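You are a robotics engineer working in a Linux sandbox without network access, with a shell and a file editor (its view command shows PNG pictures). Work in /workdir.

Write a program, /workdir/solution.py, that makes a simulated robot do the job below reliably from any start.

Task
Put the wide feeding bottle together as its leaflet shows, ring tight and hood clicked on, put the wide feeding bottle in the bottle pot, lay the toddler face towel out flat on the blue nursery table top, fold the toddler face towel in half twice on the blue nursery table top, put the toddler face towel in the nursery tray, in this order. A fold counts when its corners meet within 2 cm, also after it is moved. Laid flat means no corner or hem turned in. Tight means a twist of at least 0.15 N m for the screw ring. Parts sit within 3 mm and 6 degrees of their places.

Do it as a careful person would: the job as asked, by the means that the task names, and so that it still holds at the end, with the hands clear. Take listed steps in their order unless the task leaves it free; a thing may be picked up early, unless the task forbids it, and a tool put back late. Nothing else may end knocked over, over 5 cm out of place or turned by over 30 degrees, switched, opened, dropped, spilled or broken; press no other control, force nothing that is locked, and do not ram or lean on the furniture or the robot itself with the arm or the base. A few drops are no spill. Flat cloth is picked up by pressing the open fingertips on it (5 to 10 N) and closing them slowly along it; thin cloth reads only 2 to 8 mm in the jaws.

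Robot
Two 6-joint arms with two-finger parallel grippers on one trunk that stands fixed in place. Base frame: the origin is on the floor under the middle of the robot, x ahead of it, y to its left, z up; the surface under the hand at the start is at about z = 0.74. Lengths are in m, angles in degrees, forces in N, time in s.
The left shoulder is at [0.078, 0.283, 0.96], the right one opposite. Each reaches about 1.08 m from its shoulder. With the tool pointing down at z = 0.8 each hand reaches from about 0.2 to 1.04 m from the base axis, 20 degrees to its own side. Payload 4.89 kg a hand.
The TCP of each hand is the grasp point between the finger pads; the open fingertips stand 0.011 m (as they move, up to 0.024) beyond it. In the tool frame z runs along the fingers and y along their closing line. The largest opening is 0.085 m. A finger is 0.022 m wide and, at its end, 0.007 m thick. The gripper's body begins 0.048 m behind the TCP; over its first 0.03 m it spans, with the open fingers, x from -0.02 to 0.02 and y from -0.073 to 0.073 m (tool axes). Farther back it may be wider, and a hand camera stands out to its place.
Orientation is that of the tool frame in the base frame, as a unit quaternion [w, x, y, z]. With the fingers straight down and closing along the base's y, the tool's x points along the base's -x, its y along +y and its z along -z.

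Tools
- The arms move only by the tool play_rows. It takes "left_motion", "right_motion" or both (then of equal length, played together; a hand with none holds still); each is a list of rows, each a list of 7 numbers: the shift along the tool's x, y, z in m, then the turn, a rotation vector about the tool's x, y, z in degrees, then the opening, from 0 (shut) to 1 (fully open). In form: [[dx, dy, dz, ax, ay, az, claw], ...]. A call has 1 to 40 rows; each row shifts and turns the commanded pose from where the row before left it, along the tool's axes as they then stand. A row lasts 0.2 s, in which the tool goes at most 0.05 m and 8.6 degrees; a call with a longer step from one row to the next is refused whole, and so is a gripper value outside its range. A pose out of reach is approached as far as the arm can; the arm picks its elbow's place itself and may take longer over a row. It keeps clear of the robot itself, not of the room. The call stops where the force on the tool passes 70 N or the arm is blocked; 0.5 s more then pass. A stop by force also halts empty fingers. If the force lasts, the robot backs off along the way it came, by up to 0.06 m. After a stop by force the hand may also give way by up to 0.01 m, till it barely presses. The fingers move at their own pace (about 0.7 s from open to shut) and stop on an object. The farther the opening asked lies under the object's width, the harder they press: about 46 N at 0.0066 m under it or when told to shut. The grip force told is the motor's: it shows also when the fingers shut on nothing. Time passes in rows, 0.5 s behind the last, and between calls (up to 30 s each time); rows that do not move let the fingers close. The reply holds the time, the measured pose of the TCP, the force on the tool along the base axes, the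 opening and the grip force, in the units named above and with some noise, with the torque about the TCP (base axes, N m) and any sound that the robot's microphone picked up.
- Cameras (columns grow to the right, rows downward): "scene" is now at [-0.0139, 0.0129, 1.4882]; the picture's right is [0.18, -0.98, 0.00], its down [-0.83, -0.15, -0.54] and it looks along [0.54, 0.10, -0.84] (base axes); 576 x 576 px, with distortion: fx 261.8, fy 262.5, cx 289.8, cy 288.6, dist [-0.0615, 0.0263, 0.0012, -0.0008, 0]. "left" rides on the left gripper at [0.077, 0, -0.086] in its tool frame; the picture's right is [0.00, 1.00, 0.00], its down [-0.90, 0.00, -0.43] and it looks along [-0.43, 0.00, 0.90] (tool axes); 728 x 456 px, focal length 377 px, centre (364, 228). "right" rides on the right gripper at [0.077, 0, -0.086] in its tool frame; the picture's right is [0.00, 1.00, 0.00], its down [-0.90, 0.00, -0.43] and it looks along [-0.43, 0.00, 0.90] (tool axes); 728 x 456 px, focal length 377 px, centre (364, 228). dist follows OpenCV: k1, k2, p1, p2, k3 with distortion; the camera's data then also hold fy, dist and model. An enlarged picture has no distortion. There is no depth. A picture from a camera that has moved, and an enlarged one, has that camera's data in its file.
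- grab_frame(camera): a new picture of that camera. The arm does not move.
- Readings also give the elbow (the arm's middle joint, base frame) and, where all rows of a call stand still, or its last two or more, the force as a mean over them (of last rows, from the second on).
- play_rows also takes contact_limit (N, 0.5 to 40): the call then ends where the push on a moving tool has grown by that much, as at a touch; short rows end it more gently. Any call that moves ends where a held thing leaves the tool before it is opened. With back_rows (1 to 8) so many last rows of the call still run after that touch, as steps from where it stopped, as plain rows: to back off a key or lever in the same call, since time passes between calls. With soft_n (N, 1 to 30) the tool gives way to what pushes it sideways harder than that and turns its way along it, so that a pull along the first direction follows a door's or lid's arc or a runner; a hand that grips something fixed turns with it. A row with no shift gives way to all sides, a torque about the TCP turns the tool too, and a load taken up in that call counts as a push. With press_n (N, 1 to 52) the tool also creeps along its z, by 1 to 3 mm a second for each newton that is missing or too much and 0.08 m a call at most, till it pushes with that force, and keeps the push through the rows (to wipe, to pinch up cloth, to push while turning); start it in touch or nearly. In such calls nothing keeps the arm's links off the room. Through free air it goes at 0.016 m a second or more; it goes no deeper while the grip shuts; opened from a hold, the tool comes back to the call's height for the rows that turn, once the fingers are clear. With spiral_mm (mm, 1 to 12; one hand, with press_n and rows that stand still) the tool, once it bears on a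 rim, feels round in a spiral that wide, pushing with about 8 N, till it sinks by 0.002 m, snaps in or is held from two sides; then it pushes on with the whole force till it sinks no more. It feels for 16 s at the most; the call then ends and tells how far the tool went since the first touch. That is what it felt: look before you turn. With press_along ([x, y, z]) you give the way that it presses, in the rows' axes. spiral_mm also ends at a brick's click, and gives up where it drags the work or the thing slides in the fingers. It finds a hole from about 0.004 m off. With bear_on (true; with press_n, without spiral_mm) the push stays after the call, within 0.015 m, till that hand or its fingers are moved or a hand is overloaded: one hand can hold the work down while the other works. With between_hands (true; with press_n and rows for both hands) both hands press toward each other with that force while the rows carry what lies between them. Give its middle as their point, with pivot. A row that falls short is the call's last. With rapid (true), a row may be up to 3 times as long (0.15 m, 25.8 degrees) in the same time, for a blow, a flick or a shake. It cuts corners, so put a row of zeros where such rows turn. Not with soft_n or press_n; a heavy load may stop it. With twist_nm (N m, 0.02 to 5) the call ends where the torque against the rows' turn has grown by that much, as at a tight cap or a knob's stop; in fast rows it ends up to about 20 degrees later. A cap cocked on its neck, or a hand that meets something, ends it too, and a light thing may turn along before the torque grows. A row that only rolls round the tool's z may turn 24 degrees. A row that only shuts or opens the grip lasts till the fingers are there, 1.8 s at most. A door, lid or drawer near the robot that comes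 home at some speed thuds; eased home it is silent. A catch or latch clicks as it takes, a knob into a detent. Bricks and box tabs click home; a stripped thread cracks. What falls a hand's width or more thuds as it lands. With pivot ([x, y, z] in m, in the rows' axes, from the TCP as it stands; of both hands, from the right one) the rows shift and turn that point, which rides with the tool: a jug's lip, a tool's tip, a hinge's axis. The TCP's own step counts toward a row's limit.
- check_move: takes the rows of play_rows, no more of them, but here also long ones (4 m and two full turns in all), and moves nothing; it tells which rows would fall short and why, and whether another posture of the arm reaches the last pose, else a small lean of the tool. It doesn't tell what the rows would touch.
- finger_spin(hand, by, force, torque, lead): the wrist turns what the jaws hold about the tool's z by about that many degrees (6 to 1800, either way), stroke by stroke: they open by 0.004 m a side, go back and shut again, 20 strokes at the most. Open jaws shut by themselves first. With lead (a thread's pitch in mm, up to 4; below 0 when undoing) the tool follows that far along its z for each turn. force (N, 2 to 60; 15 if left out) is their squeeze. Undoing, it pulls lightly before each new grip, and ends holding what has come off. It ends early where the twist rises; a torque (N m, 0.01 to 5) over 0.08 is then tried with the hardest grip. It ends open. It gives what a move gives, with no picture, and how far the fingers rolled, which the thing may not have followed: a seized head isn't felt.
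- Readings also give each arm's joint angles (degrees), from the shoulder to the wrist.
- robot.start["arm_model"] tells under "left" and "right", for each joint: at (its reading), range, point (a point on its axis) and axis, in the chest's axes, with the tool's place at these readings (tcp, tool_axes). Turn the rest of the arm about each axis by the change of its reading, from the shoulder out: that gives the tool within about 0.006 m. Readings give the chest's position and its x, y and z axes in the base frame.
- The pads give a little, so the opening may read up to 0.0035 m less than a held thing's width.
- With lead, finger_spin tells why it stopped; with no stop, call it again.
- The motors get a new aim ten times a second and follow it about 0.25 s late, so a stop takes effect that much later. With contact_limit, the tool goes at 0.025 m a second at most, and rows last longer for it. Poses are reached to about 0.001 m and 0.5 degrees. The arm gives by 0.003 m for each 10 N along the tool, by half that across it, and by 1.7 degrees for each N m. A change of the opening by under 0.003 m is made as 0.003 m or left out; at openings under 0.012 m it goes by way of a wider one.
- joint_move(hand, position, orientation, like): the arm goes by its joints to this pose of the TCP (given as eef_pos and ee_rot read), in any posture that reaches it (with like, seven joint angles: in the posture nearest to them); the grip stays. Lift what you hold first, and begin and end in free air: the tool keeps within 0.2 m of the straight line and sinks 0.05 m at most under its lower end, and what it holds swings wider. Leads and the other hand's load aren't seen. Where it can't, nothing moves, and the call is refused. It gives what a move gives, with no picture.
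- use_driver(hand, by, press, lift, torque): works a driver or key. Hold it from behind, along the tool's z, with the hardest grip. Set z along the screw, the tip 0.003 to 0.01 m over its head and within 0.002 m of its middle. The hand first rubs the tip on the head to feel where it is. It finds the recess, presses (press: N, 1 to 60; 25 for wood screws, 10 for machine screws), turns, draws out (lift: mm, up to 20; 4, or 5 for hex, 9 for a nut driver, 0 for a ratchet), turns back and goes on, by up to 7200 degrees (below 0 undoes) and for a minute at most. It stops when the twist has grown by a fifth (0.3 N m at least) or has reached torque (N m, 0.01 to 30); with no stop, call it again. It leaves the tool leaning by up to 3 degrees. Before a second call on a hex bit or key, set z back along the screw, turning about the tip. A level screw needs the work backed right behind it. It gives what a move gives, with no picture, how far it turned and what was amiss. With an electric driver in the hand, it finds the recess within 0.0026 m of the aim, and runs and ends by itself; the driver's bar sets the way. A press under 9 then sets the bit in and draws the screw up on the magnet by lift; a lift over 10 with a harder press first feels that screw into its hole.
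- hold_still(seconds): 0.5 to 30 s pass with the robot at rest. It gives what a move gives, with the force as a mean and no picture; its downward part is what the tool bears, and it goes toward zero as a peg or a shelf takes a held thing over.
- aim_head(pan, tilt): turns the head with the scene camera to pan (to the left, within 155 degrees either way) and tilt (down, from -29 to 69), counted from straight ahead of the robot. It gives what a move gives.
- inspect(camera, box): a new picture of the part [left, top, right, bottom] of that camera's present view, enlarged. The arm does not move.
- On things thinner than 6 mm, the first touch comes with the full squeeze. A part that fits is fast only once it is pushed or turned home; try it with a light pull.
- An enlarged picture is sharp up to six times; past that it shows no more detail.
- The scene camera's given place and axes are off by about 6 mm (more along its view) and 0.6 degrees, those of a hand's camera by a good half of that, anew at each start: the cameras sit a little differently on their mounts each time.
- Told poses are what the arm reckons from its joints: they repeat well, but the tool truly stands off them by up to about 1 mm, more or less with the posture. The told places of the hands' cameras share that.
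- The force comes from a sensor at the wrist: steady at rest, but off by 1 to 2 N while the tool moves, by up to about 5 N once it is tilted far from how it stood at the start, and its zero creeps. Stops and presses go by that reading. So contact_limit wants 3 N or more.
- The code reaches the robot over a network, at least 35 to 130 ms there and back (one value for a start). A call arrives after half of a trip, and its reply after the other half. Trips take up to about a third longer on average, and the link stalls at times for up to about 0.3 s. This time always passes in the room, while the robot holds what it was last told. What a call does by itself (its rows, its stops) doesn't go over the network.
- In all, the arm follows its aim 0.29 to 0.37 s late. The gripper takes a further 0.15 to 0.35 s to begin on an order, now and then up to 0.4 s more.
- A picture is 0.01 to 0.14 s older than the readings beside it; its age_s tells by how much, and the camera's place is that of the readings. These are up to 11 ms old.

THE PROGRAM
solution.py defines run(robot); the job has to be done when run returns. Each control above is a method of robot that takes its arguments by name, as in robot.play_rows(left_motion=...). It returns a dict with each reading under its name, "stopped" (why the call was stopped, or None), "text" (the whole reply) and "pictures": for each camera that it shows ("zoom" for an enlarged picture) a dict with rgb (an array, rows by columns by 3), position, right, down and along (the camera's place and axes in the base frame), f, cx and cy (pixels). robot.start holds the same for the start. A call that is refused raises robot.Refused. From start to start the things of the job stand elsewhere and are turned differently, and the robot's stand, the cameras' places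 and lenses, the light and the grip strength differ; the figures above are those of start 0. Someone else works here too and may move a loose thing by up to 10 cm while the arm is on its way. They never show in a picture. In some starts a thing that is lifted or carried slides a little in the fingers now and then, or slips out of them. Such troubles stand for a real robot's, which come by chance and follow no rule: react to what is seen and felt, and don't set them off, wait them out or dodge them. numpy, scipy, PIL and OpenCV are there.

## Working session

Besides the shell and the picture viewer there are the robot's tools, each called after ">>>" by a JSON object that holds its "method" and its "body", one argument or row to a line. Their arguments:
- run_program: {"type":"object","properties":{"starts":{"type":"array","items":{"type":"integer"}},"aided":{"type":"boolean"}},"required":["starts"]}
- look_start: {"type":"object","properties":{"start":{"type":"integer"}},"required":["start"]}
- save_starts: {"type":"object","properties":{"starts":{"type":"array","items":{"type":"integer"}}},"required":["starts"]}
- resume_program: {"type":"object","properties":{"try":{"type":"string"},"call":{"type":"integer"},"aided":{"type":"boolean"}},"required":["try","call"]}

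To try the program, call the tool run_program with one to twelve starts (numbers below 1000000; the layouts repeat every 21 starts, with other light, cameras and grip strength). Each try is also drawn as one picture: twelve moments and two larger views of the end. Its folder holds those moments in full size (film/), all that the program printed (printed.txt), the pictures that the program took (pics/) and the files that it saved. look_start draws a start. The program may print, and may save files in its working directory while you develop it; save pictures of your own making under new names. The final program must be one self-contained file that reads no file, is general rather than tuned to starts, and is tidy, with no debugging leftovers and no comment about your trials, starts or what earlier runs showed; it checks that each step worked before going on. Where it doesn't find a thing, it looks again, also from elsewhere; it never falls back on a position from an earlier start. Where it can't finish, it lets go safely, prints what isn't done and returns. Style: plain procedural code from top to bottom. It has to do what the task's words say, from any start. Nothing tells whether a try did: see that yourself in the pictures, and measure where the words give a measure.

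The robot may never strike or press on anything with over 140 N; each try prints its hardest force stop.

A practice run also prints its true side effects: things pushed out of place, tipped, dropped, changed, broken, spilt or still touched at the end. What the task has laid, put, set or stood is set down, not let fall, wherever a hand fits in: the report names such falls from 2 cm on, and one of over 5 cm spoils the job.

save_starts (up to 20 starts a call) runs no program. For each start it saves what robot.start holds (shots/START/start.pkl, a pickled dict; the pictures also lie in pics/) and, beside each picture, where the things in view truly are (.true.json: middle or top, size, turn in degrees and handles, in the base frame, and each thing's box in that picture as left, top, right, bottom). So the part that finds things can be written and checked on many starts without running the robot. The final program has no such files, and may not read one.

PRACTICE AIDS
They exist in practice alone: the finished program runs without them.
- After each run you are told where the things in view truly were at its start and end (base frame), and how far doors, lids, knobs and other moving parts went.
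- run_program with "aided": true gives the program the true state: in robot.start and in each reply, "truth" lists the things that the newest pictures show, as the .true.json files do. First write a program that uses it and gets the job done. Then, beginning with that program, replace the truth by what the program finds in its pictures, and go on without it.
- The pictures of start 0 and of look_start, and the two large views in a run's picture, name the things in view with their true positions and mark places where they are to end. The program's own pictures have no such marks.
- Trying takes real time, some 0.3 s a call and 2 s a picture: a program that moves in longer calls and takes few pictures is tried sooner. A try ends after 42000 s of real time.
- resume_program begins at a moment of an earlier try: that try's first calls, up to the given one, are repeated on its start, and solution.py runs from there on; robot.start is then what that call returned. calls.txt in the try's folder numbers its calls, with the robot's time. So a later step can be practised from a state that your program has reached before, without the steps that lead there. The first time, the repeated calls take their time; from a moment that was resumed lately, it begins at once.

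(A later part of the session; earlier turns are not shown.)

View /tmp/a.png

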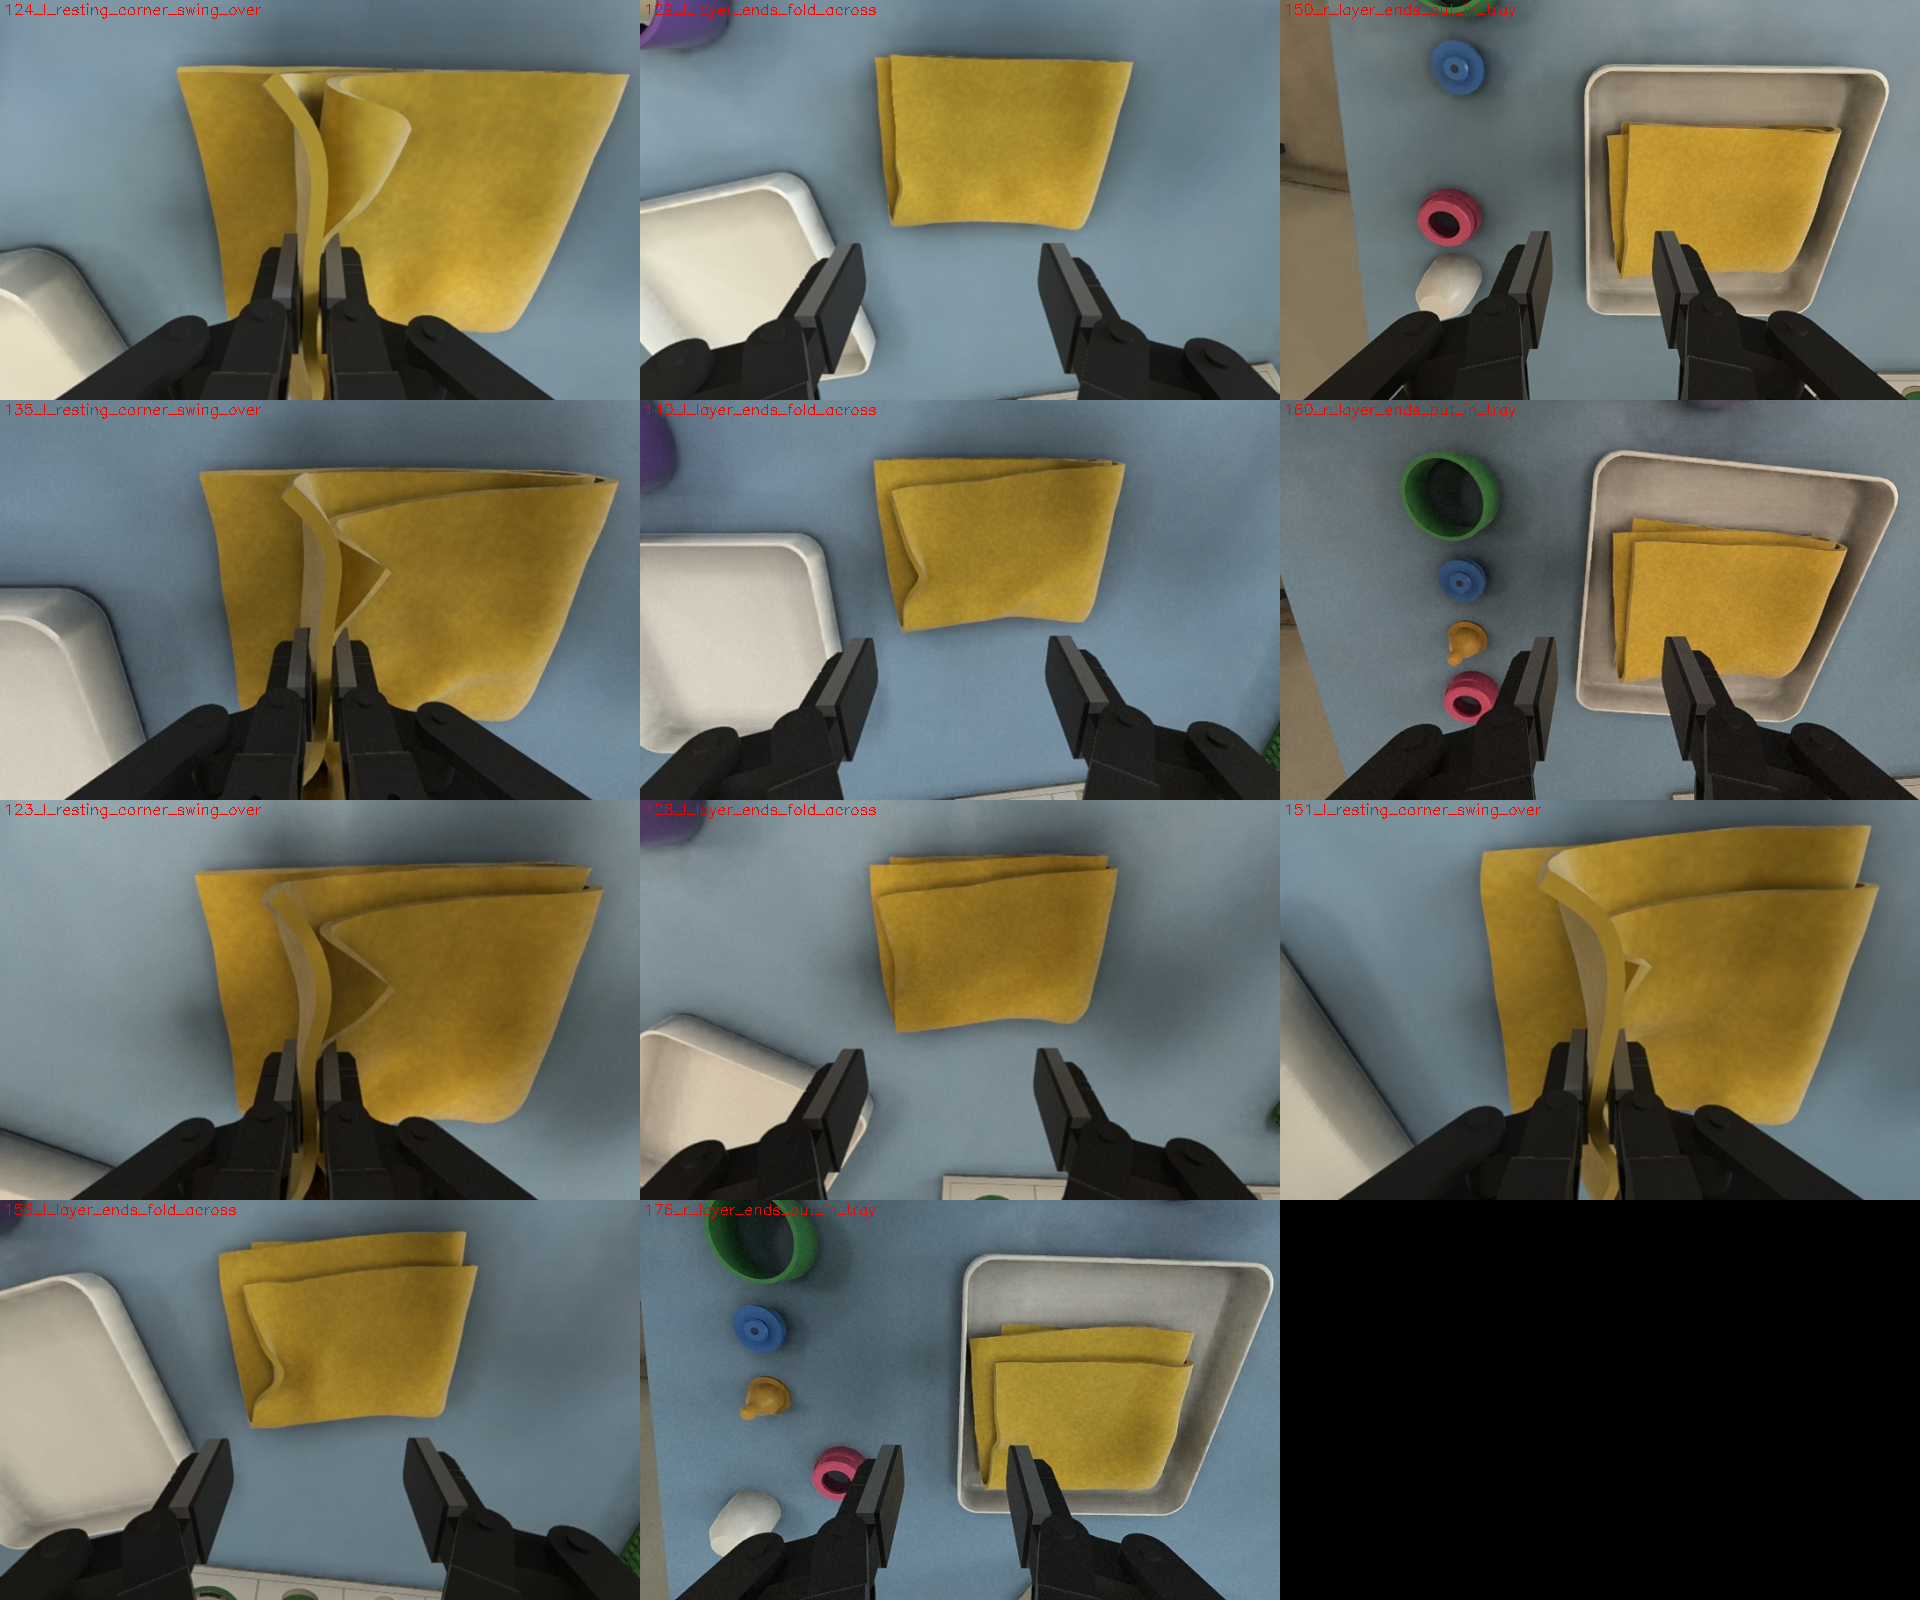

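```bash
cd /workdir
sed -n '1,/^def way_aside/p' dev/s4_bottle.py
```

```text
# ---------------------------------------------------------------- the bottle

def room_at(xy, z, yaw, gap, but=()):
    """The least distance between a hand that points down and the things on the table."""
    discs = [((0, side * across), radius, over) for side in (-1, 1) for across, radius, over in
             ((gap / 2 + 0.004, 0.012, -0.022), (gap / 2 + 0.016, 0.017, 0.012), (0.053, 0.022, 0.043))]
    discs += [((0, 0), 0.045, 0.07), ((-0.077, 0), 0.04, 0.055)]
    room = 1.0
    for offset, radius, over in discs:
        centre, height = xy + turned(offset, yaw), z + over - TABLE
        for name in PLACE:
            if name not in but and height < height_of(name) + (0.03 if name == 'basket' else 0.004):
                room = min(room, gap_to(name, centre) - radius + (LEAFLET_LEAN * height if name == 'leaflet' else 0))
    return room


def grip_yaws(hand, name):
    """Two yaws at right angles between which the hand can roll round a part; the second is None without the room."""
    yaws = np.arange(-120, 121, 15)
    part = PARTS[name]
    rooms = np.array([room_at(PLACE[name][:2], TABLE + part['hold'], yaw, part['wide'], [name]) for yaw in yaws])
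    sweeps = np.array([rooms[first:first + 7].min() for first in range(len(yaws) - 6)])
    best = np.argmax(np.minimum(sweeps, 0.012) - 2e-5 * np.abs(yaws[:-6]))
    if sweeps[best] > 0.004 and hand == 'right':
        return yaws[best], yaws[best + 6]
    return yaws[np.argmax(np.minimum(rooms, 0.015) - 2e-5 * np.abs(yaws))], None


def free_spot(name, hand, near):
    """A place on the table, in reach of this hand and the right one, with room all round for the hand."""
    spots = grid(SCENE['middle'], 0.35, 0.01).reshape(-1, 2)
    spots = spots[(inside_table(spots) > 0.07) & (np.maximum(reach(hand, spots), reach('right', spots)) < 0.8)
                  & (reach('right', spots) > 0.36)]
    if 'leaflet' in PLACE:
        spots = spots[(PLACE['leaflet'][:2] - spots) @ heading(PLACE['leaflet'][2]) > 0.07]
    if len(spots) == 0:
        raise GiveUp('no part of the table top is in reach')
    room = np.zeros(len(spots))
    for other in PLACE:
        if other != name:
            tall = other == 'bottle' or name == 'bottle' and other in PARTS
            room = np.minimum(room, gap_to(other, spots) - (0.135 if tall else 0.085))
    return spots[np.argmax(room - 0.02 * np.linalg.norm(spots - near, axis=1))]


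def holds(hand):
    least, most = PARTS[HELD[hand][0]]['reads']
    return least < jaws(hand) < most


def lose(robot, hand):
    """Forgets a part that is no longer properly in the jaws."""
    PLACE.pop(HELD.pop(hand)[0], None)
    go(robot, hand, to(gap=0.06))


def release(robot, hand, gap):
    HELD.pop(hand, None)
    go(robot, hand, to(gap=gap), to(z=AIM[hand][2] + 0.03, step=0.015), to(z=max(TRAVEL, AIM[hand][2] + 0.03)))


def carry(robot, hand, xy, yaw, over):
    """Takes the held part to a place, its foot at least that high over the table. Tells if it is still held."""
    start = AIM[hand][:2]
    way = start + np.linspace(0, 1, 30)[:, None] * (xy - start)
    passed = [height_of(name) + SLIDE + 0.005 for name in PLACE if name != 'leaflet' and gap_to(name, way).min() < 0.11]
    z = TABLE + HELD[hand][1] + max([over] + passed)
    park(robot, [other for other in HANDS if other != hand])
    rise = [to(z=min(z, AIM[hand][2] + 0.015), step=0.008), to(z=z, step=0.035)] if AIM[hand][2] < z else []
    stopped = go(robot, hand, *rise, to(xy, z, yaw, step=0.04), to())
    if stopped and holds(hand):
        stopped = go(robot, hand, to(z=z), to(xy, z, yaw), to())
    if stopped or not holds(hand):
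        lose(robot, hand)
    return hand in HELD


def set_down(robot, hand):
    """Stands the held part on a free spot of the table."""
    name, hold = HELD[hand]
    spot = free_spot(name, hand, AIM[hand][:2])
    if carry(robot, hand, spot, 0, SLIDE + 0.01):
        go(robot, hand, to(z=TABLE + hold + SLIDE))
        go(robot, hand, to(z=TABLE + hold - 0.004, step=0.004), contact_limit=4)
        PLACE[name] = np.r_[tcp(hand)[:2], 0]
        release(robot, hand, FULLY_OPEN if name == 'sleeve' else 0.07)


def close_on(robot, name, centred):
    """Finds a standing part and shuts a hand on it; with centred, from two sides in turn, which puts it on the
    hand's axis. Gives the hand and, if the part was centred, its place."""
    part = PARTS[name]
    hold = TABLE + part['hold'] + (0.004 if name == 'bottle' and 'teat' in MOUNTED else 0)
    for _ in range(6):
        if name not in PLACE:
            search(robot, name)
        expected = PLACE[name][:2].copy()
        hand = 'right' if reach('right', expected) < max(0.85, reach('left', expected)) else 'left'
        travel(robot, hand, expected, grip_yaws(hand, name)[0], part['wide'], TRAVEL + 0.02 * (name == 'bottle'))
        if not glance(robot, hand, name):
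            del PLACE[name]
            continue
        xy = PLACE[name][:2]
        if np.linalg.norm(xy - expected) > 0.045:
            continue
        first, second = grip_yaws(hand, name)
        go(robot, hand, to(xy, yaw=first), to(z=max(hold + 0.02, 0.825, TABLE + height_of(name) + 0.025)))
        if go(robot, hand, to(z=hold, step=0.005), contact_limit=6):
            continue
        if find_near(hand_view(robot, hand, xy, 0.3), name, xy, 0.003)[0] < 0.2:
            continue
        line_up(robot, hand, tcp(hand)[:2], hold)
        place = None
        if centred and second is not None:
            go(robot, hand, to(gap=part['snug']))
            before, across = tcp(hand)[:2], heading(first + 90)
            go(robot, hand, to(gap=part['wide']), to(yaw=second, turn=23), to(), to(gap=0))
            place = tcp(hand)[:2] + across * ((before - tcp(hand)[:2]) @ across)
        else:
            go(robot, hand, to(gap=0))
        HELD[hand] = (name, tcp(hand)[2] - TABLE)
        if holds(hand):
            del PLACE[name]
            return hand, place
        release(robot, hand, part['wide'])
    raise GiveUp(f'the {name} could not be gripped')


def fetch(robot, name):
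    """Takes a part centred in the right hand, first moving it to where that can be done. Gives its place."""
    for _ in range(4):
        hand, place = close_on(robot, name, True)
        if place is not None:
            return place
        set_down(robot, hand)
    raise GiveUp(f'there is no room to centre the {name}')


def centre_bottle(robot):
    """Finds the bottle's axis by the fingers, which also lines up what lies on its neck."""
    PLACE['bottle'] = np.r_[fetch(robot, 'bottle'), 0]
    SCENE['axis'], SCENE['yaw'] = PLACE['bottle'][:2].copy(), AIM['right'][3]
    release(robot, 'right', PARTS['bottle']['wide'])


def stand_bottle_clear(robot):
    """Moves the bottle to where the hand can get at each of the other parts without touching it."""
    if 'bottle' not in PLACE:
        search(robot, 'bottle')
    crowded = any(name not in PLACE or gap_to(name, PLACE['bottle'][:2]) < 0.125 for name in PARTS if name != 'bottle')
    if crowded or reach('right', PLACE['bottle']) > 0.8:
        set_down(robot, close_on(robot, 'bottle', False)[0])
    centre_bottle(robot)


def bring_over_bottle(robot, name):
    """Fetches a part and holds it just over the bottle, on its axis, with the hand turned as it was when it found
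    that axis. Gives the hand's place for that, or None."""
    place, yaw = fetch(robot, name), SCENE['yaw']
    off = turned(place - tcp('right')[:2], yaw - AIM['right'][3])
    if 'bottle' not in PLACE or np.linalg.norm(PLACE['bottle'][:2] - SCENE['axis']) > 0.012:
        set_down(robot, 'right')
        centre_bottle(robot)
        return None
    target = SCENE['axis'] - off
    if not carry(robot, 'right', target, yaw, 0):
        return None
    if find_near(hand_view(robot, 'right'), 'bottle', SCENE['axis'], 0.003)[0] < 0.15:
        set_down(robot, 'right')
        search(robot, 'bottle')
        centre_bottle(robot)
        return None
    line_up(robot, 'right', target)
    return target


def over_seat(name):
    """How far the foot of the part in the right hand is over its seat."""
    return tcp('right')[2] - HELD['right'][1] - TABLE - PARTS[name]['seat']


def rock(robot):
    """Rocks the held part round on its foot under a light push, so that a rim under it guides it to the middle."""
    xy = AIM['right'][:2]
    leans = [to(xy, tilt=tilt, lean=lean) for tilt, lean in 5 * heading(np.arange(0, 721, 45))]
    go(robot, 'right', *leans, to(xy), to(), press_n=5, pivot=[0, 0, float(HELD['right'][1])])


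def lower_to_seat(robot, name, target, clear, slack):
    """Lowers the held part by touch from that far over its seat; where it lands on a rim, it rocks it and then tries
    close by."""
    seat = TABLE + PARTS[name]['seat'] + HELD['right'][1]
    go(robot, 'right', to(z=seat + clear, step=0.005), contact_limit=4)
    for shift in [np.zeros(2), *(0.0012 * heading(np.arange(0, 360, 90))), *(0.0022 * heading(np.arange(45, 360, 90)))]:
        line_up(robot, 'right', target + shift)
        touched = go(robot, 'right', to(z=seat - 0.007, step=0.003), contact_limit=4)
        if not touched or not holds('right'):
            return False
        before = 1.0
        while slack < over_seat(name) < before - 0.0015:
            before = over_seat(name)
            rock(robot)
        if over_seat(name) < slack:
            return True
        go(robot, 'right', to(z=tcp('right')[2] + 0.003), to(), to())
    return False


def seen_on_bottle(robot, name):
    view = hand_view(robot, 'right')
    fit, xy = find_near(view, name, SCENE['axis'], 0.009, PARTS[name]['seat'])
    return fit > 0.35 and np.linalg.norm(xy - SCENE['axis']) < 0.009


def note_mounted(name):
    MOUNTED.append(name)
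    PLACE.pop(name, None)
    LOOKS['bottle'].update(LOOKS[name])
    ROUND['bottle'] += [(height + PARTS[name]['seat'], radius) for height, radius in ROUND[name]]


def take_back(robot):
    """After a part did not go on: puts it down again, if it is still held, and finds the bottle's axis anew."""
    if 'right' in HELD:
        go(robot, 'right', to(z=TABLE + HELD['right'][1] + height_of('bottle') + SLIDE, step=0.015))
        set_down(robot, 'right')
    centre_bottle(robot)


def level_sleeve(robot):
    """Squeezes a sleeve level that has stuck askew on the bottle's shoulder, so that it slides on down."""
    fit, xy = find_near(hand_view(robot, 'right'), 'sleeve', SCENE['axis'], 0.03, 0.068)
    if fit > 0.35:
        go(robot, 'right', to(xy, yaw=SCENE['yaw'], gap=FULLY_OPEN), to(z=0.875))
        go(robot, 'right', to(z=0.828, step=0.005), contact_limit=4)
        go(robot, 'right', to(gap=0.05), to(gap=0.08), to(yaw=SCENE['yaw'] - 90, turn=23), to(), to(gap=0.05))
        PLACE['bottle'][:2] = xy
        release(robot, 'right', 0.08)


def mount_sleeve(robot):
    """The soft sleeve is held squashed, so the jaws let it round out as it passes the neck and then the body."""
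    for _ in range(4):
        if bring_over_bottle(robot, 'sleeve') is None:
            continue
        hold = TABLE + HELD['right'][1]
        if go(robot, 'right', to(z=hold + 0.107, step=0.005), contact_limit=3):
            take_back(robot)
            continue
        easing = [to(gap=gap) for gap in (0.033, 0.038, 0.042, 0.046)]
        go(robot, 'right', *easing, to(z=hold + 0.082, step=0.005), contact_limit=4)
        if jaws('right') < 0.055 or go(robot, 'right', to(z=0.81, step=0.005), contact_limit=4):
            z, yaw = AIM['right'][2:4]
            easing = [to(z=z - 0.003 * row, yaw=yaw - 8 * row, gap=0.047 + 0.003 * row) for row in range(1, 5)]
            go(robot, 'right', *easing, contact_limit=4)
        release(robot, 'right', 0.075)
        LOOKS['bottle'].update(LOOKS['sleeve'])
        if not seen_on_bottle(robot, 'sleeve'):
            level_sleeve(robot)
            centre_bottle(robot)
        if seen_on_bottle(robot, 'sleeve'):
            return note_mounted('sleeve')
        PLACE.pop('sleeve', None)
    raise GiveUp('the sleeve did not slide down the bottle')


def mount_on_neck(robot, name):
    for _ in range(4):
        target = bring_over_bottle(robot, name)
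        if target is None:
            continue
        if lower_to_seat(robot, name, target, 0.018, 0.007 if name == 'teat' else 0.004):
            release(robot, 'right', 0.055)
            if seen_on_bottle(robot, name):
                return note_mounted(name)
        take_back(robot)
    raise GiveUp(f'the {name} did not go onto the bottle')


def start_ring(robot):
    """Puts the ring over the teat and turns it onto the thread until it lifts the bottle. Gives how far it turned."""
    for _ in range(4):
        target = bring_over_bottle(robot, 'ring')
        if target is None:
            continue
        for _ in range(3):
            if not lower_to_seat(robot, 'ring', target, 0.02, 0.003):
                break
            go(robot, 'right', to(yaw=max(SCENE['yaw'] - 200, -130), turn=20), press_n=8)
            foot = tcp('right')[2]
            before = find_near(hand_view(robot, 'right'), 'sleeve', SCENE['axis'], 0.006, 0.011)[1]
            go(robot, 'right', to(z=foot + 0.02, step=0.007), to())
            after = find_near(hand_view(robot, 'right'), 'sleeve', SCENE['axis'], 0.012, 0.031)[1]
            if holds('right') and np.linalg.norm(after - before) < 0.004:
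                HELD['right'] = ('ring', foot - TABLE)
                del PLACE['bottle']
                return SCENE['yaw'] - AIM['right'][3]
            go(robot, 'right', to(yaw=SCENE['yaw'], turn=23))
        take_back(robot)
    raise GiveUp('the ring did not take the thread')


def turn_ring(robot, degrees):
    """Screws the ring on by that much, or off if below 0, stroke by stroke. Gives how far it went before it stuck."""
    done = 0.0
    while abs(degrees - done) > 1:
        stroke = np.clip(degrees - done, -330, 280)
        first = 150 if stroke > 0 else 190 + stroke
        go(robot, 'right', to(gap=0.062), to(yaw=first, turn=23), to(), to(gap=0))
        end = to(z=AIM['right'][2] - PITCH * stroke / 360, yaw=first - stroke, turn=12 if stroke > 0 else 20)
        stuck = go(robot, 'right', end, **{'twist_nm': 0.25} if stroke > 0 else {})
        done += first - AIM['right'][3]
        if stuck:
            break
    return done


def reseat_ring(robot, turns):
    """Unscrews a ring that has jammed, stirs the teat and the vent to the middle with it and starts it anew."""
    turn_ring(robot, -turns - 50)
    xy, z = AIM['right'][:2], AIM['right'][2]
    stirring = [to(xy + 0.003 * heading(angle)) for angle in range(0, 721, 45)]
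    go(robot, 'right', to(z=z + 0.0025), to(), *stirring, to(xy), to(z=z - 0.0015), to())
    go(robot, 'right', to(), to(yaw=AIM['right'][3] - 90, turn=15), press_n=4)
    return 90


def tighten_ring(robot, turns):
    """The left hand takes the bottle's body from the side, in the air, and the right hand screws the ring home. A ring
    that sticks long before the end of its thread has jammed on a vent that lies askew."""
    hold = HELD['right'][1]
    body, yaw, tilt = np.array([0.55, -0.05, 0.98]), -75, -80
    along = tool_axes([0, 0, 0, yaw, tilt, 0])[:, 2]
    near, far = body - 0.07 * along, body - 0.15 * along + [0, 0, 0.04]
    top = body[2] + hold - 0.062
    go(robot, 'right', to(z=top, step=0.035), to(body, step=0.04))
    if not holds('right'):
        raise GiveUp('the bottle slipped out of the hand')
    go(robot, 'left', to(far, far[2], yaw, FULLY_OPEN, tilt, step=0.08, turn=18), to(), rapid=True)
    go(robot, 'left', to(near, near[2], tilt=tilt), to(body, body[2], tilt=tilt, step=0.02), to(), to(gap=0))
    gripped, tight = 0.044 < jaws('left') < 0.06, False
    for attempt in range(6 * gripped):
        if attempt:
            turns = reseat_ring(robot, turns if turns < 1.4 * THREAD else 0)
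        turns += turn_ring(robot, 1.5 * THREAD - turns)
        tight = 0.8 * THREAD < turns < 1.4 * THREAD and holds('right')
        if tight:
            break
    hold -= top - tcp('right')[2]
    HELD['right'] = ('ring', hold)
    go(robot, 'left', to(gap=FULLY_OPEN), to(near, near[2], tilt=tilt, step=0.025), to(far, far[2], tilt=tilt))
    park(robot, ['left'])
    go(robot, 'right', to(SCENE['axis'], yaw=0), to(z=TABLE + hold + SLIDE, step=0.04))
    go(robot, 'right', to(z=TABLE + hold - 0.015, step=0.004), contact_limit=4)
    SCENE['axis'] = tcp('right')[:2]
    PLACE['bottle'] = np.r_[SCENE['axis'], 0]
    release(robot, 'right', 0.07)
    if not tight:
        raise GiveUp('the ring did not come tight')
    PARTS['ring']['seat'] -= PITCH * THREAD / 360
    PARTS['bottle'].update(hold=0.118, wide=0.070, snug=0.046, reads=PARTS['ring']['reads'])
    if not seen_on_bottle(robot, 'ring'):
        raise GiveUp('the bottle does not stand where it was put')
    note_mounted('ring')


def mount_hood(robot):
    for _ in range(4):
        target = bring_over_bottle(robot, 'hood')
        if target is None:
            continue
        if lower_to_seat(robot, 'hood', target, 0.02, 0.006):
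            for force in (35, 45, 52):
                heard = READING['text']
                go(robot, 'right', *[to()] * 4, press_n=force)
                if any(sound in heard + READING['text'] for sound in ('snap', 'click')):
                    note_mounted('hood')
                    HELD['right'] = ('hood', tcp('right')[2] - TABLE)
                    go(robot, 'right', to(z=tcp('right')[2] + 0.002))
                    del PLACE['bottle']
                    return
        take_back(robot)
    raise GiveUp('the hood did not click on')


def way_aside():
```

```bash
cd /workdir; sed -n '76,$p' dev/s2_vision.py
```

```text
def outline_model(name):
    """Outward normals round a thing and, for each, the points (x, y, height) that may make its outline there."""
    if name in ROUND:
        normals = heading(np.arange(0, 360, 12))
        return normals, np.array([[[*normal * radius, height] for height, radius in ROUND[name]]
                                  for normal in normals])
    length, width, height = OBLONG[name]
    if name == 'leaflet':
        edge = [((-1, 0), [(0, y, 0)]) for y in np.linspace(-0.95, 0.95, 16) * width]
        edge += [((0, side), [(LEAFLET_LEAN * z, side * width, z)]) for side in (-1, 1)
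                 for z in (0.01, 0.02, 0.03, 0.04, 0.05)]
    else:
        rim = [((side, 0), (side * length, part * width)) for side in (-1, 1) for part in np.linspace(-0.8, 0.8, 7)]
        rim += [((0, side), (part * length, side * width)) for side in (-1, 1) for part in np.linspace(-0.8, 0.8, 7)]
        edge = [(normal, [(*xy, height), (*(np.array(xy) - 0.005 * np.array(normal)), 0)]) for normal, xy in rim]
    return np.array([normal for normal, _ in edge], float), np.array([points for _, points in edge])


def outline_fit(view, name, spots, yaws=(0,), lift=0.0, blur=0.002):
    """The spot and yaw at which the thing's outline best parts its own hues from the rest, and how well (0 to 1)."""
    own = cv2.GaussianBlur(mask_of(view, LOOKS[name]), (0, 0), 0.7 * blur / view['cell'])
    normals, points = outline_model(name)
    eye = view['eye']
    stretch = ((eye[2] - TABLE) / (eye[2] - TABLE - lift - points[..., 2]))[..., None]
    best = (-1.0, spots[0], 0)
    for yaw in yaws:
        out = turned(normals, yaw)
        shadow = eye[:2] + (spots[:, None, None] + turned(points[..., :2], yaw) - eye[:2]) * stretch
        outermost = np.argmax((shadow * out[:, None]).sum(-1), -1)
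        edge = np.take_along_axis(shadow, outermost[..., None, None], 2)[:, :, 0]
        score = (sample(view, own, edge - blur * out) - sample(view, own, edge + blur * out)).mean(1)
        score += 0.25 * (sample(view, own, edge - 2.5 * blur * out) - sample(view, own, edge + 2.5 * blur * out)).mean(1)
        if score.max() / 1.1 > best[0]:
            best = (score.max() / 1.1, spots[score.argmax()], yaw)
    return best


def find_in(view, name, spots, yaws=(0,), lift=0.0, step=0.004, blur=0.002):
    """Looks for a thing at the given spots, which lie a step apart; gives how well it fits, its place and its yaw."""
    if len(spots) == 0:
        return 0.0, np.zeros(2), 0
    _, xy, yaw = outline_fit(view, name, spots, yaws, lift, max(step, blur))
    yaws = yaw + np.arange(-6, 7, 1.5) if len(yaws) > 1 else yaws
    return outline_fit(view, name, grid(xy, 1.5 * step, step / 6).reshape(-1, 2), yaws, lift, blur)


def gap_to(name, xy):
    """How far the points xy lie outside the footprint of a thing; behind the leaflet's foot counts as inside."""
    offset = turned(np.asarray(xy) - PLACE[name][:2], -PLACE[name][2])
    if name in ROUND:
        return np.linalg.norm(offset, axis=-1) - max(radius for _, radius in ROUND[name])
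    beyond = np.abs(offset) - OBLONG[name][:2]
    if name == 'leaflet':
        beyond[..., 0] = -offset[..., 0]
    return np.linalg.norm(np.maximum(beyond, 0), axis=-1) + np.minimum(beyond.max(-1), 0)


def height_of(name):
    name = 'bottle' if name == 'pot' and 'bottle' in MOUNTED else name
    return max(height for height, _ in ROUND[name]) if name in ROUND else OBLONG[name][2]


def inside_table(xy):
    """How far the points xy lie inside the front and back edges of the table top."""
    depth = (np.asarray(xy) - SCENE['edge'][:2]) @ heading(SCENE['edge'][2])
    return np.minimum(depth, TABLE_DEPTH - depth)


def trace_table(view):
    """Finds the table's front edge from the line where its front face parts from what lies before it."""
    top = cv2.blur(mask_of(view, {'table': 1}), (3, 3))
    starts = np.stack(np.broadcast_arrays(np.arange(0.1, 0.6, 0.002), 0.0), -1)[:, None]
    best = (0.25, None)
    for yaw in np.arange(-15, 16):
        line = starts + np.linspace(-0.3, 0.3, 40)[:, None] * heading(yaw + 90)
        score = np.mean([sample(view, top, line + (step, 0)) - sample(view, top, line - (step, 0))
                         for step in (0.003, 0.008, 0.02)], (0, 2))
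        if score.max() > best[0]:
            best = (score.max(), np.r_[starts[score.argmax(), 0], yaw])
    if best[1] is None:
        raise GiveUp('the table top is not in view')
    SCENE['edge'] = best[1]
    SCENE['edge'][0] += (best[1][0] - view['eye'][0]) * TABLE_THICK / (view['eye'][2] - TABLE)


def find_anywhere(view, name):
    """Looks for a thing wherever it could stand: near its hues, on the table and not inside a larger thing."""
    half = view['cell'] * (len(view['label']) - 1) / 2
    step = 0.005 if name in ROUND else 0.012
    spots = grid(view['corner'] + half, half, step).reshape(-1, 2)
    size = round((0.07 if name in ROUND else 0.3) / view['cell'])
    for weights, least in ((LOOKS[name], 0.02 if name in ROUND else 0.15), ({'table': 1}, 0.1)):
        spots = spots[sample(view, cv2.blur(mask_of(view, weights), (size, size)), spots) > least]
    spots = spots[inside_table(spots) > 0.012]
    for other in [*OBLONG, 'bottle'][:4 if name == 'hood' else 3]:
        if other != name and other in PLACE:
            spots = spots[gap_to(other, spots) > 0.012]
    if name in ROUND:
        return find_in(view, name, spots, step=step, blur=1.5 * view['cell'])
    yaws = np.arange(-24, 25, 6) if name == 'leaflet' else np.arange(-90, 90, 9)
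    return find_in(view, name, spots, yaws, step=step, blur=0.004)


def find_near(view, name, xy, within=0.012, lift=0.0):
    return find_in(view, name, grid(xy, within, 0.003).reshape(-1, 2), lift=lift, step=0.003, blur=0.0015)[:2]
```

```bash
cd /workdir; grep -l "" runs/0{09,1*,2*}*/log.txt | wc -l; grep -h -o -E "hand\): [a-zA-Z ,']+" runs/*/log.txt | sort | uniq -c | sort -rn | head -12; grep -E "left the|no longer|slipp|came out|lose:|thud" runs/*/log.txt | cut -c1-230 | head -30
```

```text
51
    363 hand): touch
     91 hand): the force on the tool changed by as much as was asked'
     63 hand): the torque grew by the amount asked
     22 hand): the held thing left the tool
     11 hand): the force on the tool passed its limit at 
      1 hand): the held thing left the tool heard
      1 hand): the arm was blocked 
runs/007_start12/log.txt:[44.4 w131] grip right p=[0.4905, 0.1764, 0.7705] yaw=-0.0 F=[0.7, 0.1, 0.0] T=[-0.03, 0.08, -0.01] op=0.0373 gf=13.7 [3.77, 0.43, 6.79] STOP ['stopped in row 1 (right hand): the held thing left the tool; 
runs/007_start13/log.txt:[11.1 w43]  left p=[0.6993, 0.8409, 0.9207] yaw=-0.1 F=[-0.5, -0.6, 0.3] T=[0.08, -0.06, 0.0] op=0.0851 gf=0.1   ['heard: thud, thud, thud']
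runs/007_start15/log.txt:[20.2 w79]  left p=[0.7002, 0.7976, 0.9191] yaw=0.1 F=[0.6, 0.1, -0.2] T=[0.0, 0.07, -0.01] op=0.0851 gf=0.1   ['heard: thud, thud']
runs/007_start16/log.txt:[6.9 w24]  right p=[0.5675, -0.2648, 0.919] yaw=-0.2 F=[-0.2, -0.1, 0.5] T=[0.04, -0.02, 0.01] op=0.0 gf=33.4  STOP ['stopped in row 3 (right hand): the held thing left the tool; the commanded pose is now 
runs/007_start16/log.txt:[10.7 w38] grip right p=[0.6299, 0.0195, 0.7669] yaw=-0.3 F=[0.4, 0.5, 0.3] T=[-0.03, 0.04, 0.0] op=0.0305 gf=13.9 [-0.31, -0.15, 0.77] STOP ['stopped in row 1 (right hand): the held thing left the tool; t
runs/007_start2/log.txt:[92.2 w484]  left p=[0.4673, 0.038, 0.8614] yaw=-13.3 F=[0.8, 0.8, -0.6] T=[-0.1, 0.12, -0.01] op=0.0 gf=27.8  STOP ['stopped in row 3 (left hand): the held thing left the tool; the commanded pose is now th
runs/007_start2/log.txt:[112.7 w605]  left p=[0.4658, 0.0356, 0.8613] yaw=-12.2 F=[0.1, 0.8, -0.4] T=[-0.1, 0.02, -0.02] op=0.0 gf=29.7  STOP ['stopped in row 3 (left hand): the held thing left the tool; the commanded pose is now 
runs/007_start3/log.txt:[16.4 w62]  right p=[0.5482, -0.0393, 0.8993] yaw=0.2 F=[-0.3, -0.1, 0.4] T=[-0.01, -0.03, -0.01] op=0.05 gf=0.1   ['heard: thud']
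runs/007_start3/log.txt:[49.6 w157] grip right p=[0.6361, -0.0342, 0.7668] yaw=-152.3 F=[-0.1, 0.1, 0.0] T=[0.01, 0.0, 0.0] op=0.0224 gf=2.5 [0.24, -0.35, 0.28] STOP ['stopped in row 1 (right hand): the held thing left the tool; t
runs/007_start6/log.txt:[17.0 w61]  right p=[0.6093, 0.0691, 0.9003] yaw=-0.0 F=[-1.3, 0.2, 0.1] T=[-0.03, -0.19, 0.01] op=0.0504 gf=0.0   ['heard: thud']
runs/007_start6/log.txt:[48.2 w155]  right p=[0.5125, -0.0623, 0.8015] yaw=-0.1 F=[-0.2, -0.3, -0.5] T=[0.04, -0.03, -0.01] op=0.0224 gf=4.8  STOP ['stopped in row 1 (right hand): the held thing left the tool; the commanded pose i
runs/007_start6/log.txt:[51.8 w166]  right p=[0.5362, -0.0301, 0.8198] yaw=-0.1 F=[-0.2, -0.5, -0.5] T=[0.07, -0.03, -0.01] op=0.0212 gf=0.2  STOP ['stopped in row 16 (right hand): the held thing left the tool; the commanded pose 
runs/008_start13/log.txt:[11.3 w31]  left p=[0.4996, 0.841, 0.9196] yaw=-0.1 F=[0.8, -0.6, -0.7] T=[0.1, 0.11, 0.0] op=0.0851 gf=0.1   ['heard: thud']
runs/008_start13/log.txt:[12.8 w35]  left p=[0.4492, 0.5497, 1.0799] yaw=-0.1 F=[0.1, 0.1, 0.0] T=[-0.02, 0.01, 0.0] op=0.0851 gf=0.1   ['heard: thud']
runs/008_start16/log.txt:[21.5 w54]  right p=[0.5193, -0.0041, 0.771] yaw=-0.1 F=[0.0, -0.3, 0.1] T=[0.04, 0.0, 0.01] op=0.0851 gf=0.1   ['heard: thud', 'stops so far: 1, the hardest at 70 N']
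runs/008_start18/log.txt:[31.4 w91]  left p=[0.6029, 0.7825, 0.895] yaw=0.1 F=[0.3, -0.4, -0.5] T=[0.04, 0.06, -0.02] op=0.0852 gf=0.0   ['heard: thud, thud']
runs/008_start18/log.txt:[73.4 w223]  left p=[0.6453, 0.2244, 1.1328] yaw=-45.0 F=[0.3, -0.1, -0.7] T=[0.01, 0.05, -0.02] op=0.0 gf=29.2 [-0.8, -0.94, 0.1] STOP ['stopped in row 13 (left hand): the held thing left the tool; the co
runs/008_start19/log.txt:[95.4 w507] pinched w=0.07 left p=[0.6273, 0.2181, 0.7795] yaw=-58.4 F=[0.6, -1.2, 5.0] T=[-0.02, 0.28, -0.01] op=0.026 gf=0.9 [-1.1, -2.16, 8.39] STOP ['stopped in row 7 (left hand): the held thing left t
runs/008_start19/log.txt:[95.4 w511] pinched w=0.07 right p=[0.6392, 0.062, 0.7708] yaw=66.7 F=[-0.6, 0.6, 2.9] T=[0.11, 0.1, 0.01] op=0.026 gf=1.3 [-1.3, 0.9, 4.87] STOP ['stopped in row 7 (left hand): the held thing left the too
runs/008_start3/log.txt:[203.1 w658] grip right p=[0.4457, 0.0739, 0.9692] yaw=-95.7 F=[0.3, -0.2, 0.7] T=[0.02, 0.04, 0.01] op=0.062 gf=0.0 [0.34, 0.45, 0.41]  ['heard: thud', 'stops so far: 2, the hardest at 84 N']
runs/008_start6/log.txt:[92.5 w252]  right p=[0.5143, -0.0599, 0.775] yaw=-40.3 F=[-0.4, 0.0, -0.9] T=[0.01, -0.06, -0.02] op=0.0316 gf=0.1 [-0.66, -0.28, -0.77] STOP ['stopped in row 5 (right hand): the held thing left the tool; 
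runs/008_start6/log.txt:[215.2 w747]  right p=[0.6641, 0.0318, 0.8238] yaw=-0.2 F=[-0.6, -0.5, 0.1] T=[0.07, -0.09, 0.0] op=0.0324 gf=0.0  STOP ['stopped in row 14 (right hand): the held thing left the tool; the commanded pose is 
runs/009_start13/log.txt:#41 72s park:337<survey<search R(424.5,105.1,864.7) o61.2 F(0.1,-0.2,-0.2)  row 3 (right hand): the held thing left the tool
runs/009_start3/log.txt:#13 20s release:494<set_down<stand_bottle_clear R(219.6,-39.6,924.7) o70.4 F(0.2,0.2,0.1)   heard: thud
runs/009_start9/log.txt:#57 94s close_on:550<fetch<centre_bottle R(705.3,-351.5,854.4) o41.6 F(0.6,0.5,2)  row 1 (right hand): the held thing left the tool
runs/013_start0/log.txt:#190 389s pinch:1003<grip_corners<spread_towel L(387.2,258,781.3) o5.2 F(0.3,-0.1,0.1) R(526.6,84.8,777.9) o0.0 F(0.9,0.8,0.2)  row 3 (right hand): the held thing left the tool
runs/013_start0/log.txt:#215 452s pinch:1003<grip_corners<spread_towel L(616.2,335.4,780) o6.8 F(-0.1,-0.2,0.5) R(675.7,55.9,778.8) o0.0 F(0.8,0.3,0.1)  row 3 (right hand): the held thing left the tool
runs/013_start13/log.txt:#275 551s pinch:1003<grip_corners<spread_towel L(345.1,299.3,781) o0.0 F(0.6,-0.6,-0.4) R(344.5,9.2,779.7) o0.0 F(-0.9,0.1,-0.6)  row 3 (right hand): the held thing left the tool
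runs/013_start3/log.txt:#207 395s pinch:1003<pull_from_heap<spread_towel L(519.5,37.4,779.8) o0.0 F(0,0.7,0.6)  row 3 (left hand): the held thing left the tool
runs/013_start9/log.txt:#174 355s lift_and_lay:1048<spread_towel<do_towel L(577.6,276.2,1099.8) o3.2 F(-0.4,0.2,-0.5) R(594.1,21.2,1099.9) o0.0 F(0.6,0.6,-0.8)  row 15 (right hand): the held thing left the tool
```

```bash
cd /workdir; grep -E "left the tool|lose:|thud" runs/02*/log.txt | cut -c6-230; echo; for d in runs/013_start* runs/020_start* runs/024_start*; do echo "$d $(grep -c -E 'take_back' $d/log.txt) $(grep -m1 -E 'BOTTLE DONE|GIVEUP' $d/log.txt) t=$(grep -B1 -m1 -E 'BOTTLE DONE|GIVEUP' $d/log.txt | head -1 | cut -d' ' -f1,2)"; done; sed -n 8,26p runs/025_start13/log.txt | cut -c1-200
```

```text
020_start16/log.txt:#28 47s close_on:601<fetch<bring_over_bottle R(628.4,15.5,764.2) o29.1 F(0.8,-0.4,0)  row 7 (right hand): the held thing left the tool
020_start16/log.txt:#30 52s lose:538<carry<bring_over_bottle R(510.7,-225.6,881.2) o60.5 F(0.1,-0.1,-0.5)  
020_start3/log.txt:#89 149s carry:554<bring_over_bottle<start_ring R(527.2,154.3,924.6) o10.0 F(0.4,0.3,-0.4)  row 11 (right hand): the held thing left the tool heard: thud
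020_start3/log.txt:#90 150s lose:538<carry<bring_over_bottle R(526.9,154.6,924.6) o59.6 F(0.5,0.1,-0.1)  
025_start13/log.txt:#17 52s carry:570<set_down<clear_parts L(523.3,240.6,934.2) o0.0 F(0.1,0.5,0.2)  row 7 (left hand): the held thing left the tool
025_start13/log.txt:#18 54s lose:554<carry<set_down L(523.3,240.4,934.2) o60.5 F(0.2,0.2,0.2)  

runs/013_start0 0  t=
runs/013_start13 0 GIVEUP the bottle did not go into the pot t=#156 PIC
runs/013_start18 0  t=
runs/013_start3 0  t=
runs/013_start6 0  t=
runs/013_start9 0  t=
runs/020_start1 0  t=
runs/020_start11 0  t=
runs/020_start14 0 GIVEUP the bottle could not be gripped t= 
runs/020_start16 0  t=
runs/020_start3 0  t=
runs/020_start4 0  t=
runs/020_start6 0  t=
runs/020_start8 0 GIVEUP the bottle could not be gripped t= 
runs/024_start21 0 BOTTLE DONE t=#130 274s
runs/024_start24 0 BOTTLE DONE t=#135 259s
runs/024_start29 0 BOTTLE DONE t=#141 277s
runs/024_start32 0 BOTTLE DONE t=#138 289s
#7 33s clear_parts:1686<experiment R(604.1,-397.1,910.1) o80.8 F(0.1,-1,-0.7)  
#8 40s clear_parts:1686<experiment R(669.4,-397.7,910.1) o80.5 F(-0.3,-0.6,-0.3)  
#9 41s park:375<travel<close_on R(668.9,-397.5,925.1) o80.5 F(-0.8,0,-0.6)  
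#10 43s park:377<travel<close_on R(450.7,-519.1,1060.8) o80.5 F(-0.1,-0.9,-0.1)  
#11 45s travel:386<close_on<clear_parts L(592.6,305.1,944.2) o74.3 F(0.1,-0.4,0.4)  
#12 PIC 012_l_glance_close_on sleeve(410,-397,756,0) vent(474,-399,750,0) teat(539,-396,760,0) ring(605,-398,751,0) hood(668,-396,766,0)
    glance bottle True bottle(590,302) pot(296,-124)
#13 46s close_on:607<clear_parts<experiment L(589.1,302.4,873.8) o74.3 F(0.7,-0.4,0.7)  
#14 48s close_on:608<clear_parts<experiment L(589.5,302.6,854.3) o74.3 F(0.5,-0.3,0.4) T(4,7,3) {'contact_limit': 6} 
#15 PIC 015_l_close_on_clear_parts
    find_near bottle 0.63 d(-0.5,-0.5)
#16 50s close_on:620<clear_parts<experiment L(589.5,302.6,853.9) o35.6 F(0.3,-0.3,0.3)  
#17 52s carry:570<set_down<clear_parts L(523.3,240.6,934.2) o0.0 F(0.1,0.5,0.2)  row 7 (left hand): the held thing left the tool
#18 54s lose:554<carry<set_down L(523.3,240.4,934.2) o60.5 F(0.2,0.2,0.2)  
#19 55s park:377<survey<search L(448.9,519.9,1059.7) o60.5 F(0.8,-0.5,-0.5)  
#20 PIC 020_s_search_close_on bottle(615,371,766,92)
#21 PIC 021_s_survey_search
    survey leaflet(708,194) tray(594,-190) basket(482,522) pot(296,-124)
#22 59s travel:386<search<close_on L(587.4,-0.5,990.1) o85.1 F(0.3,-0.3,-0.5)  
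```

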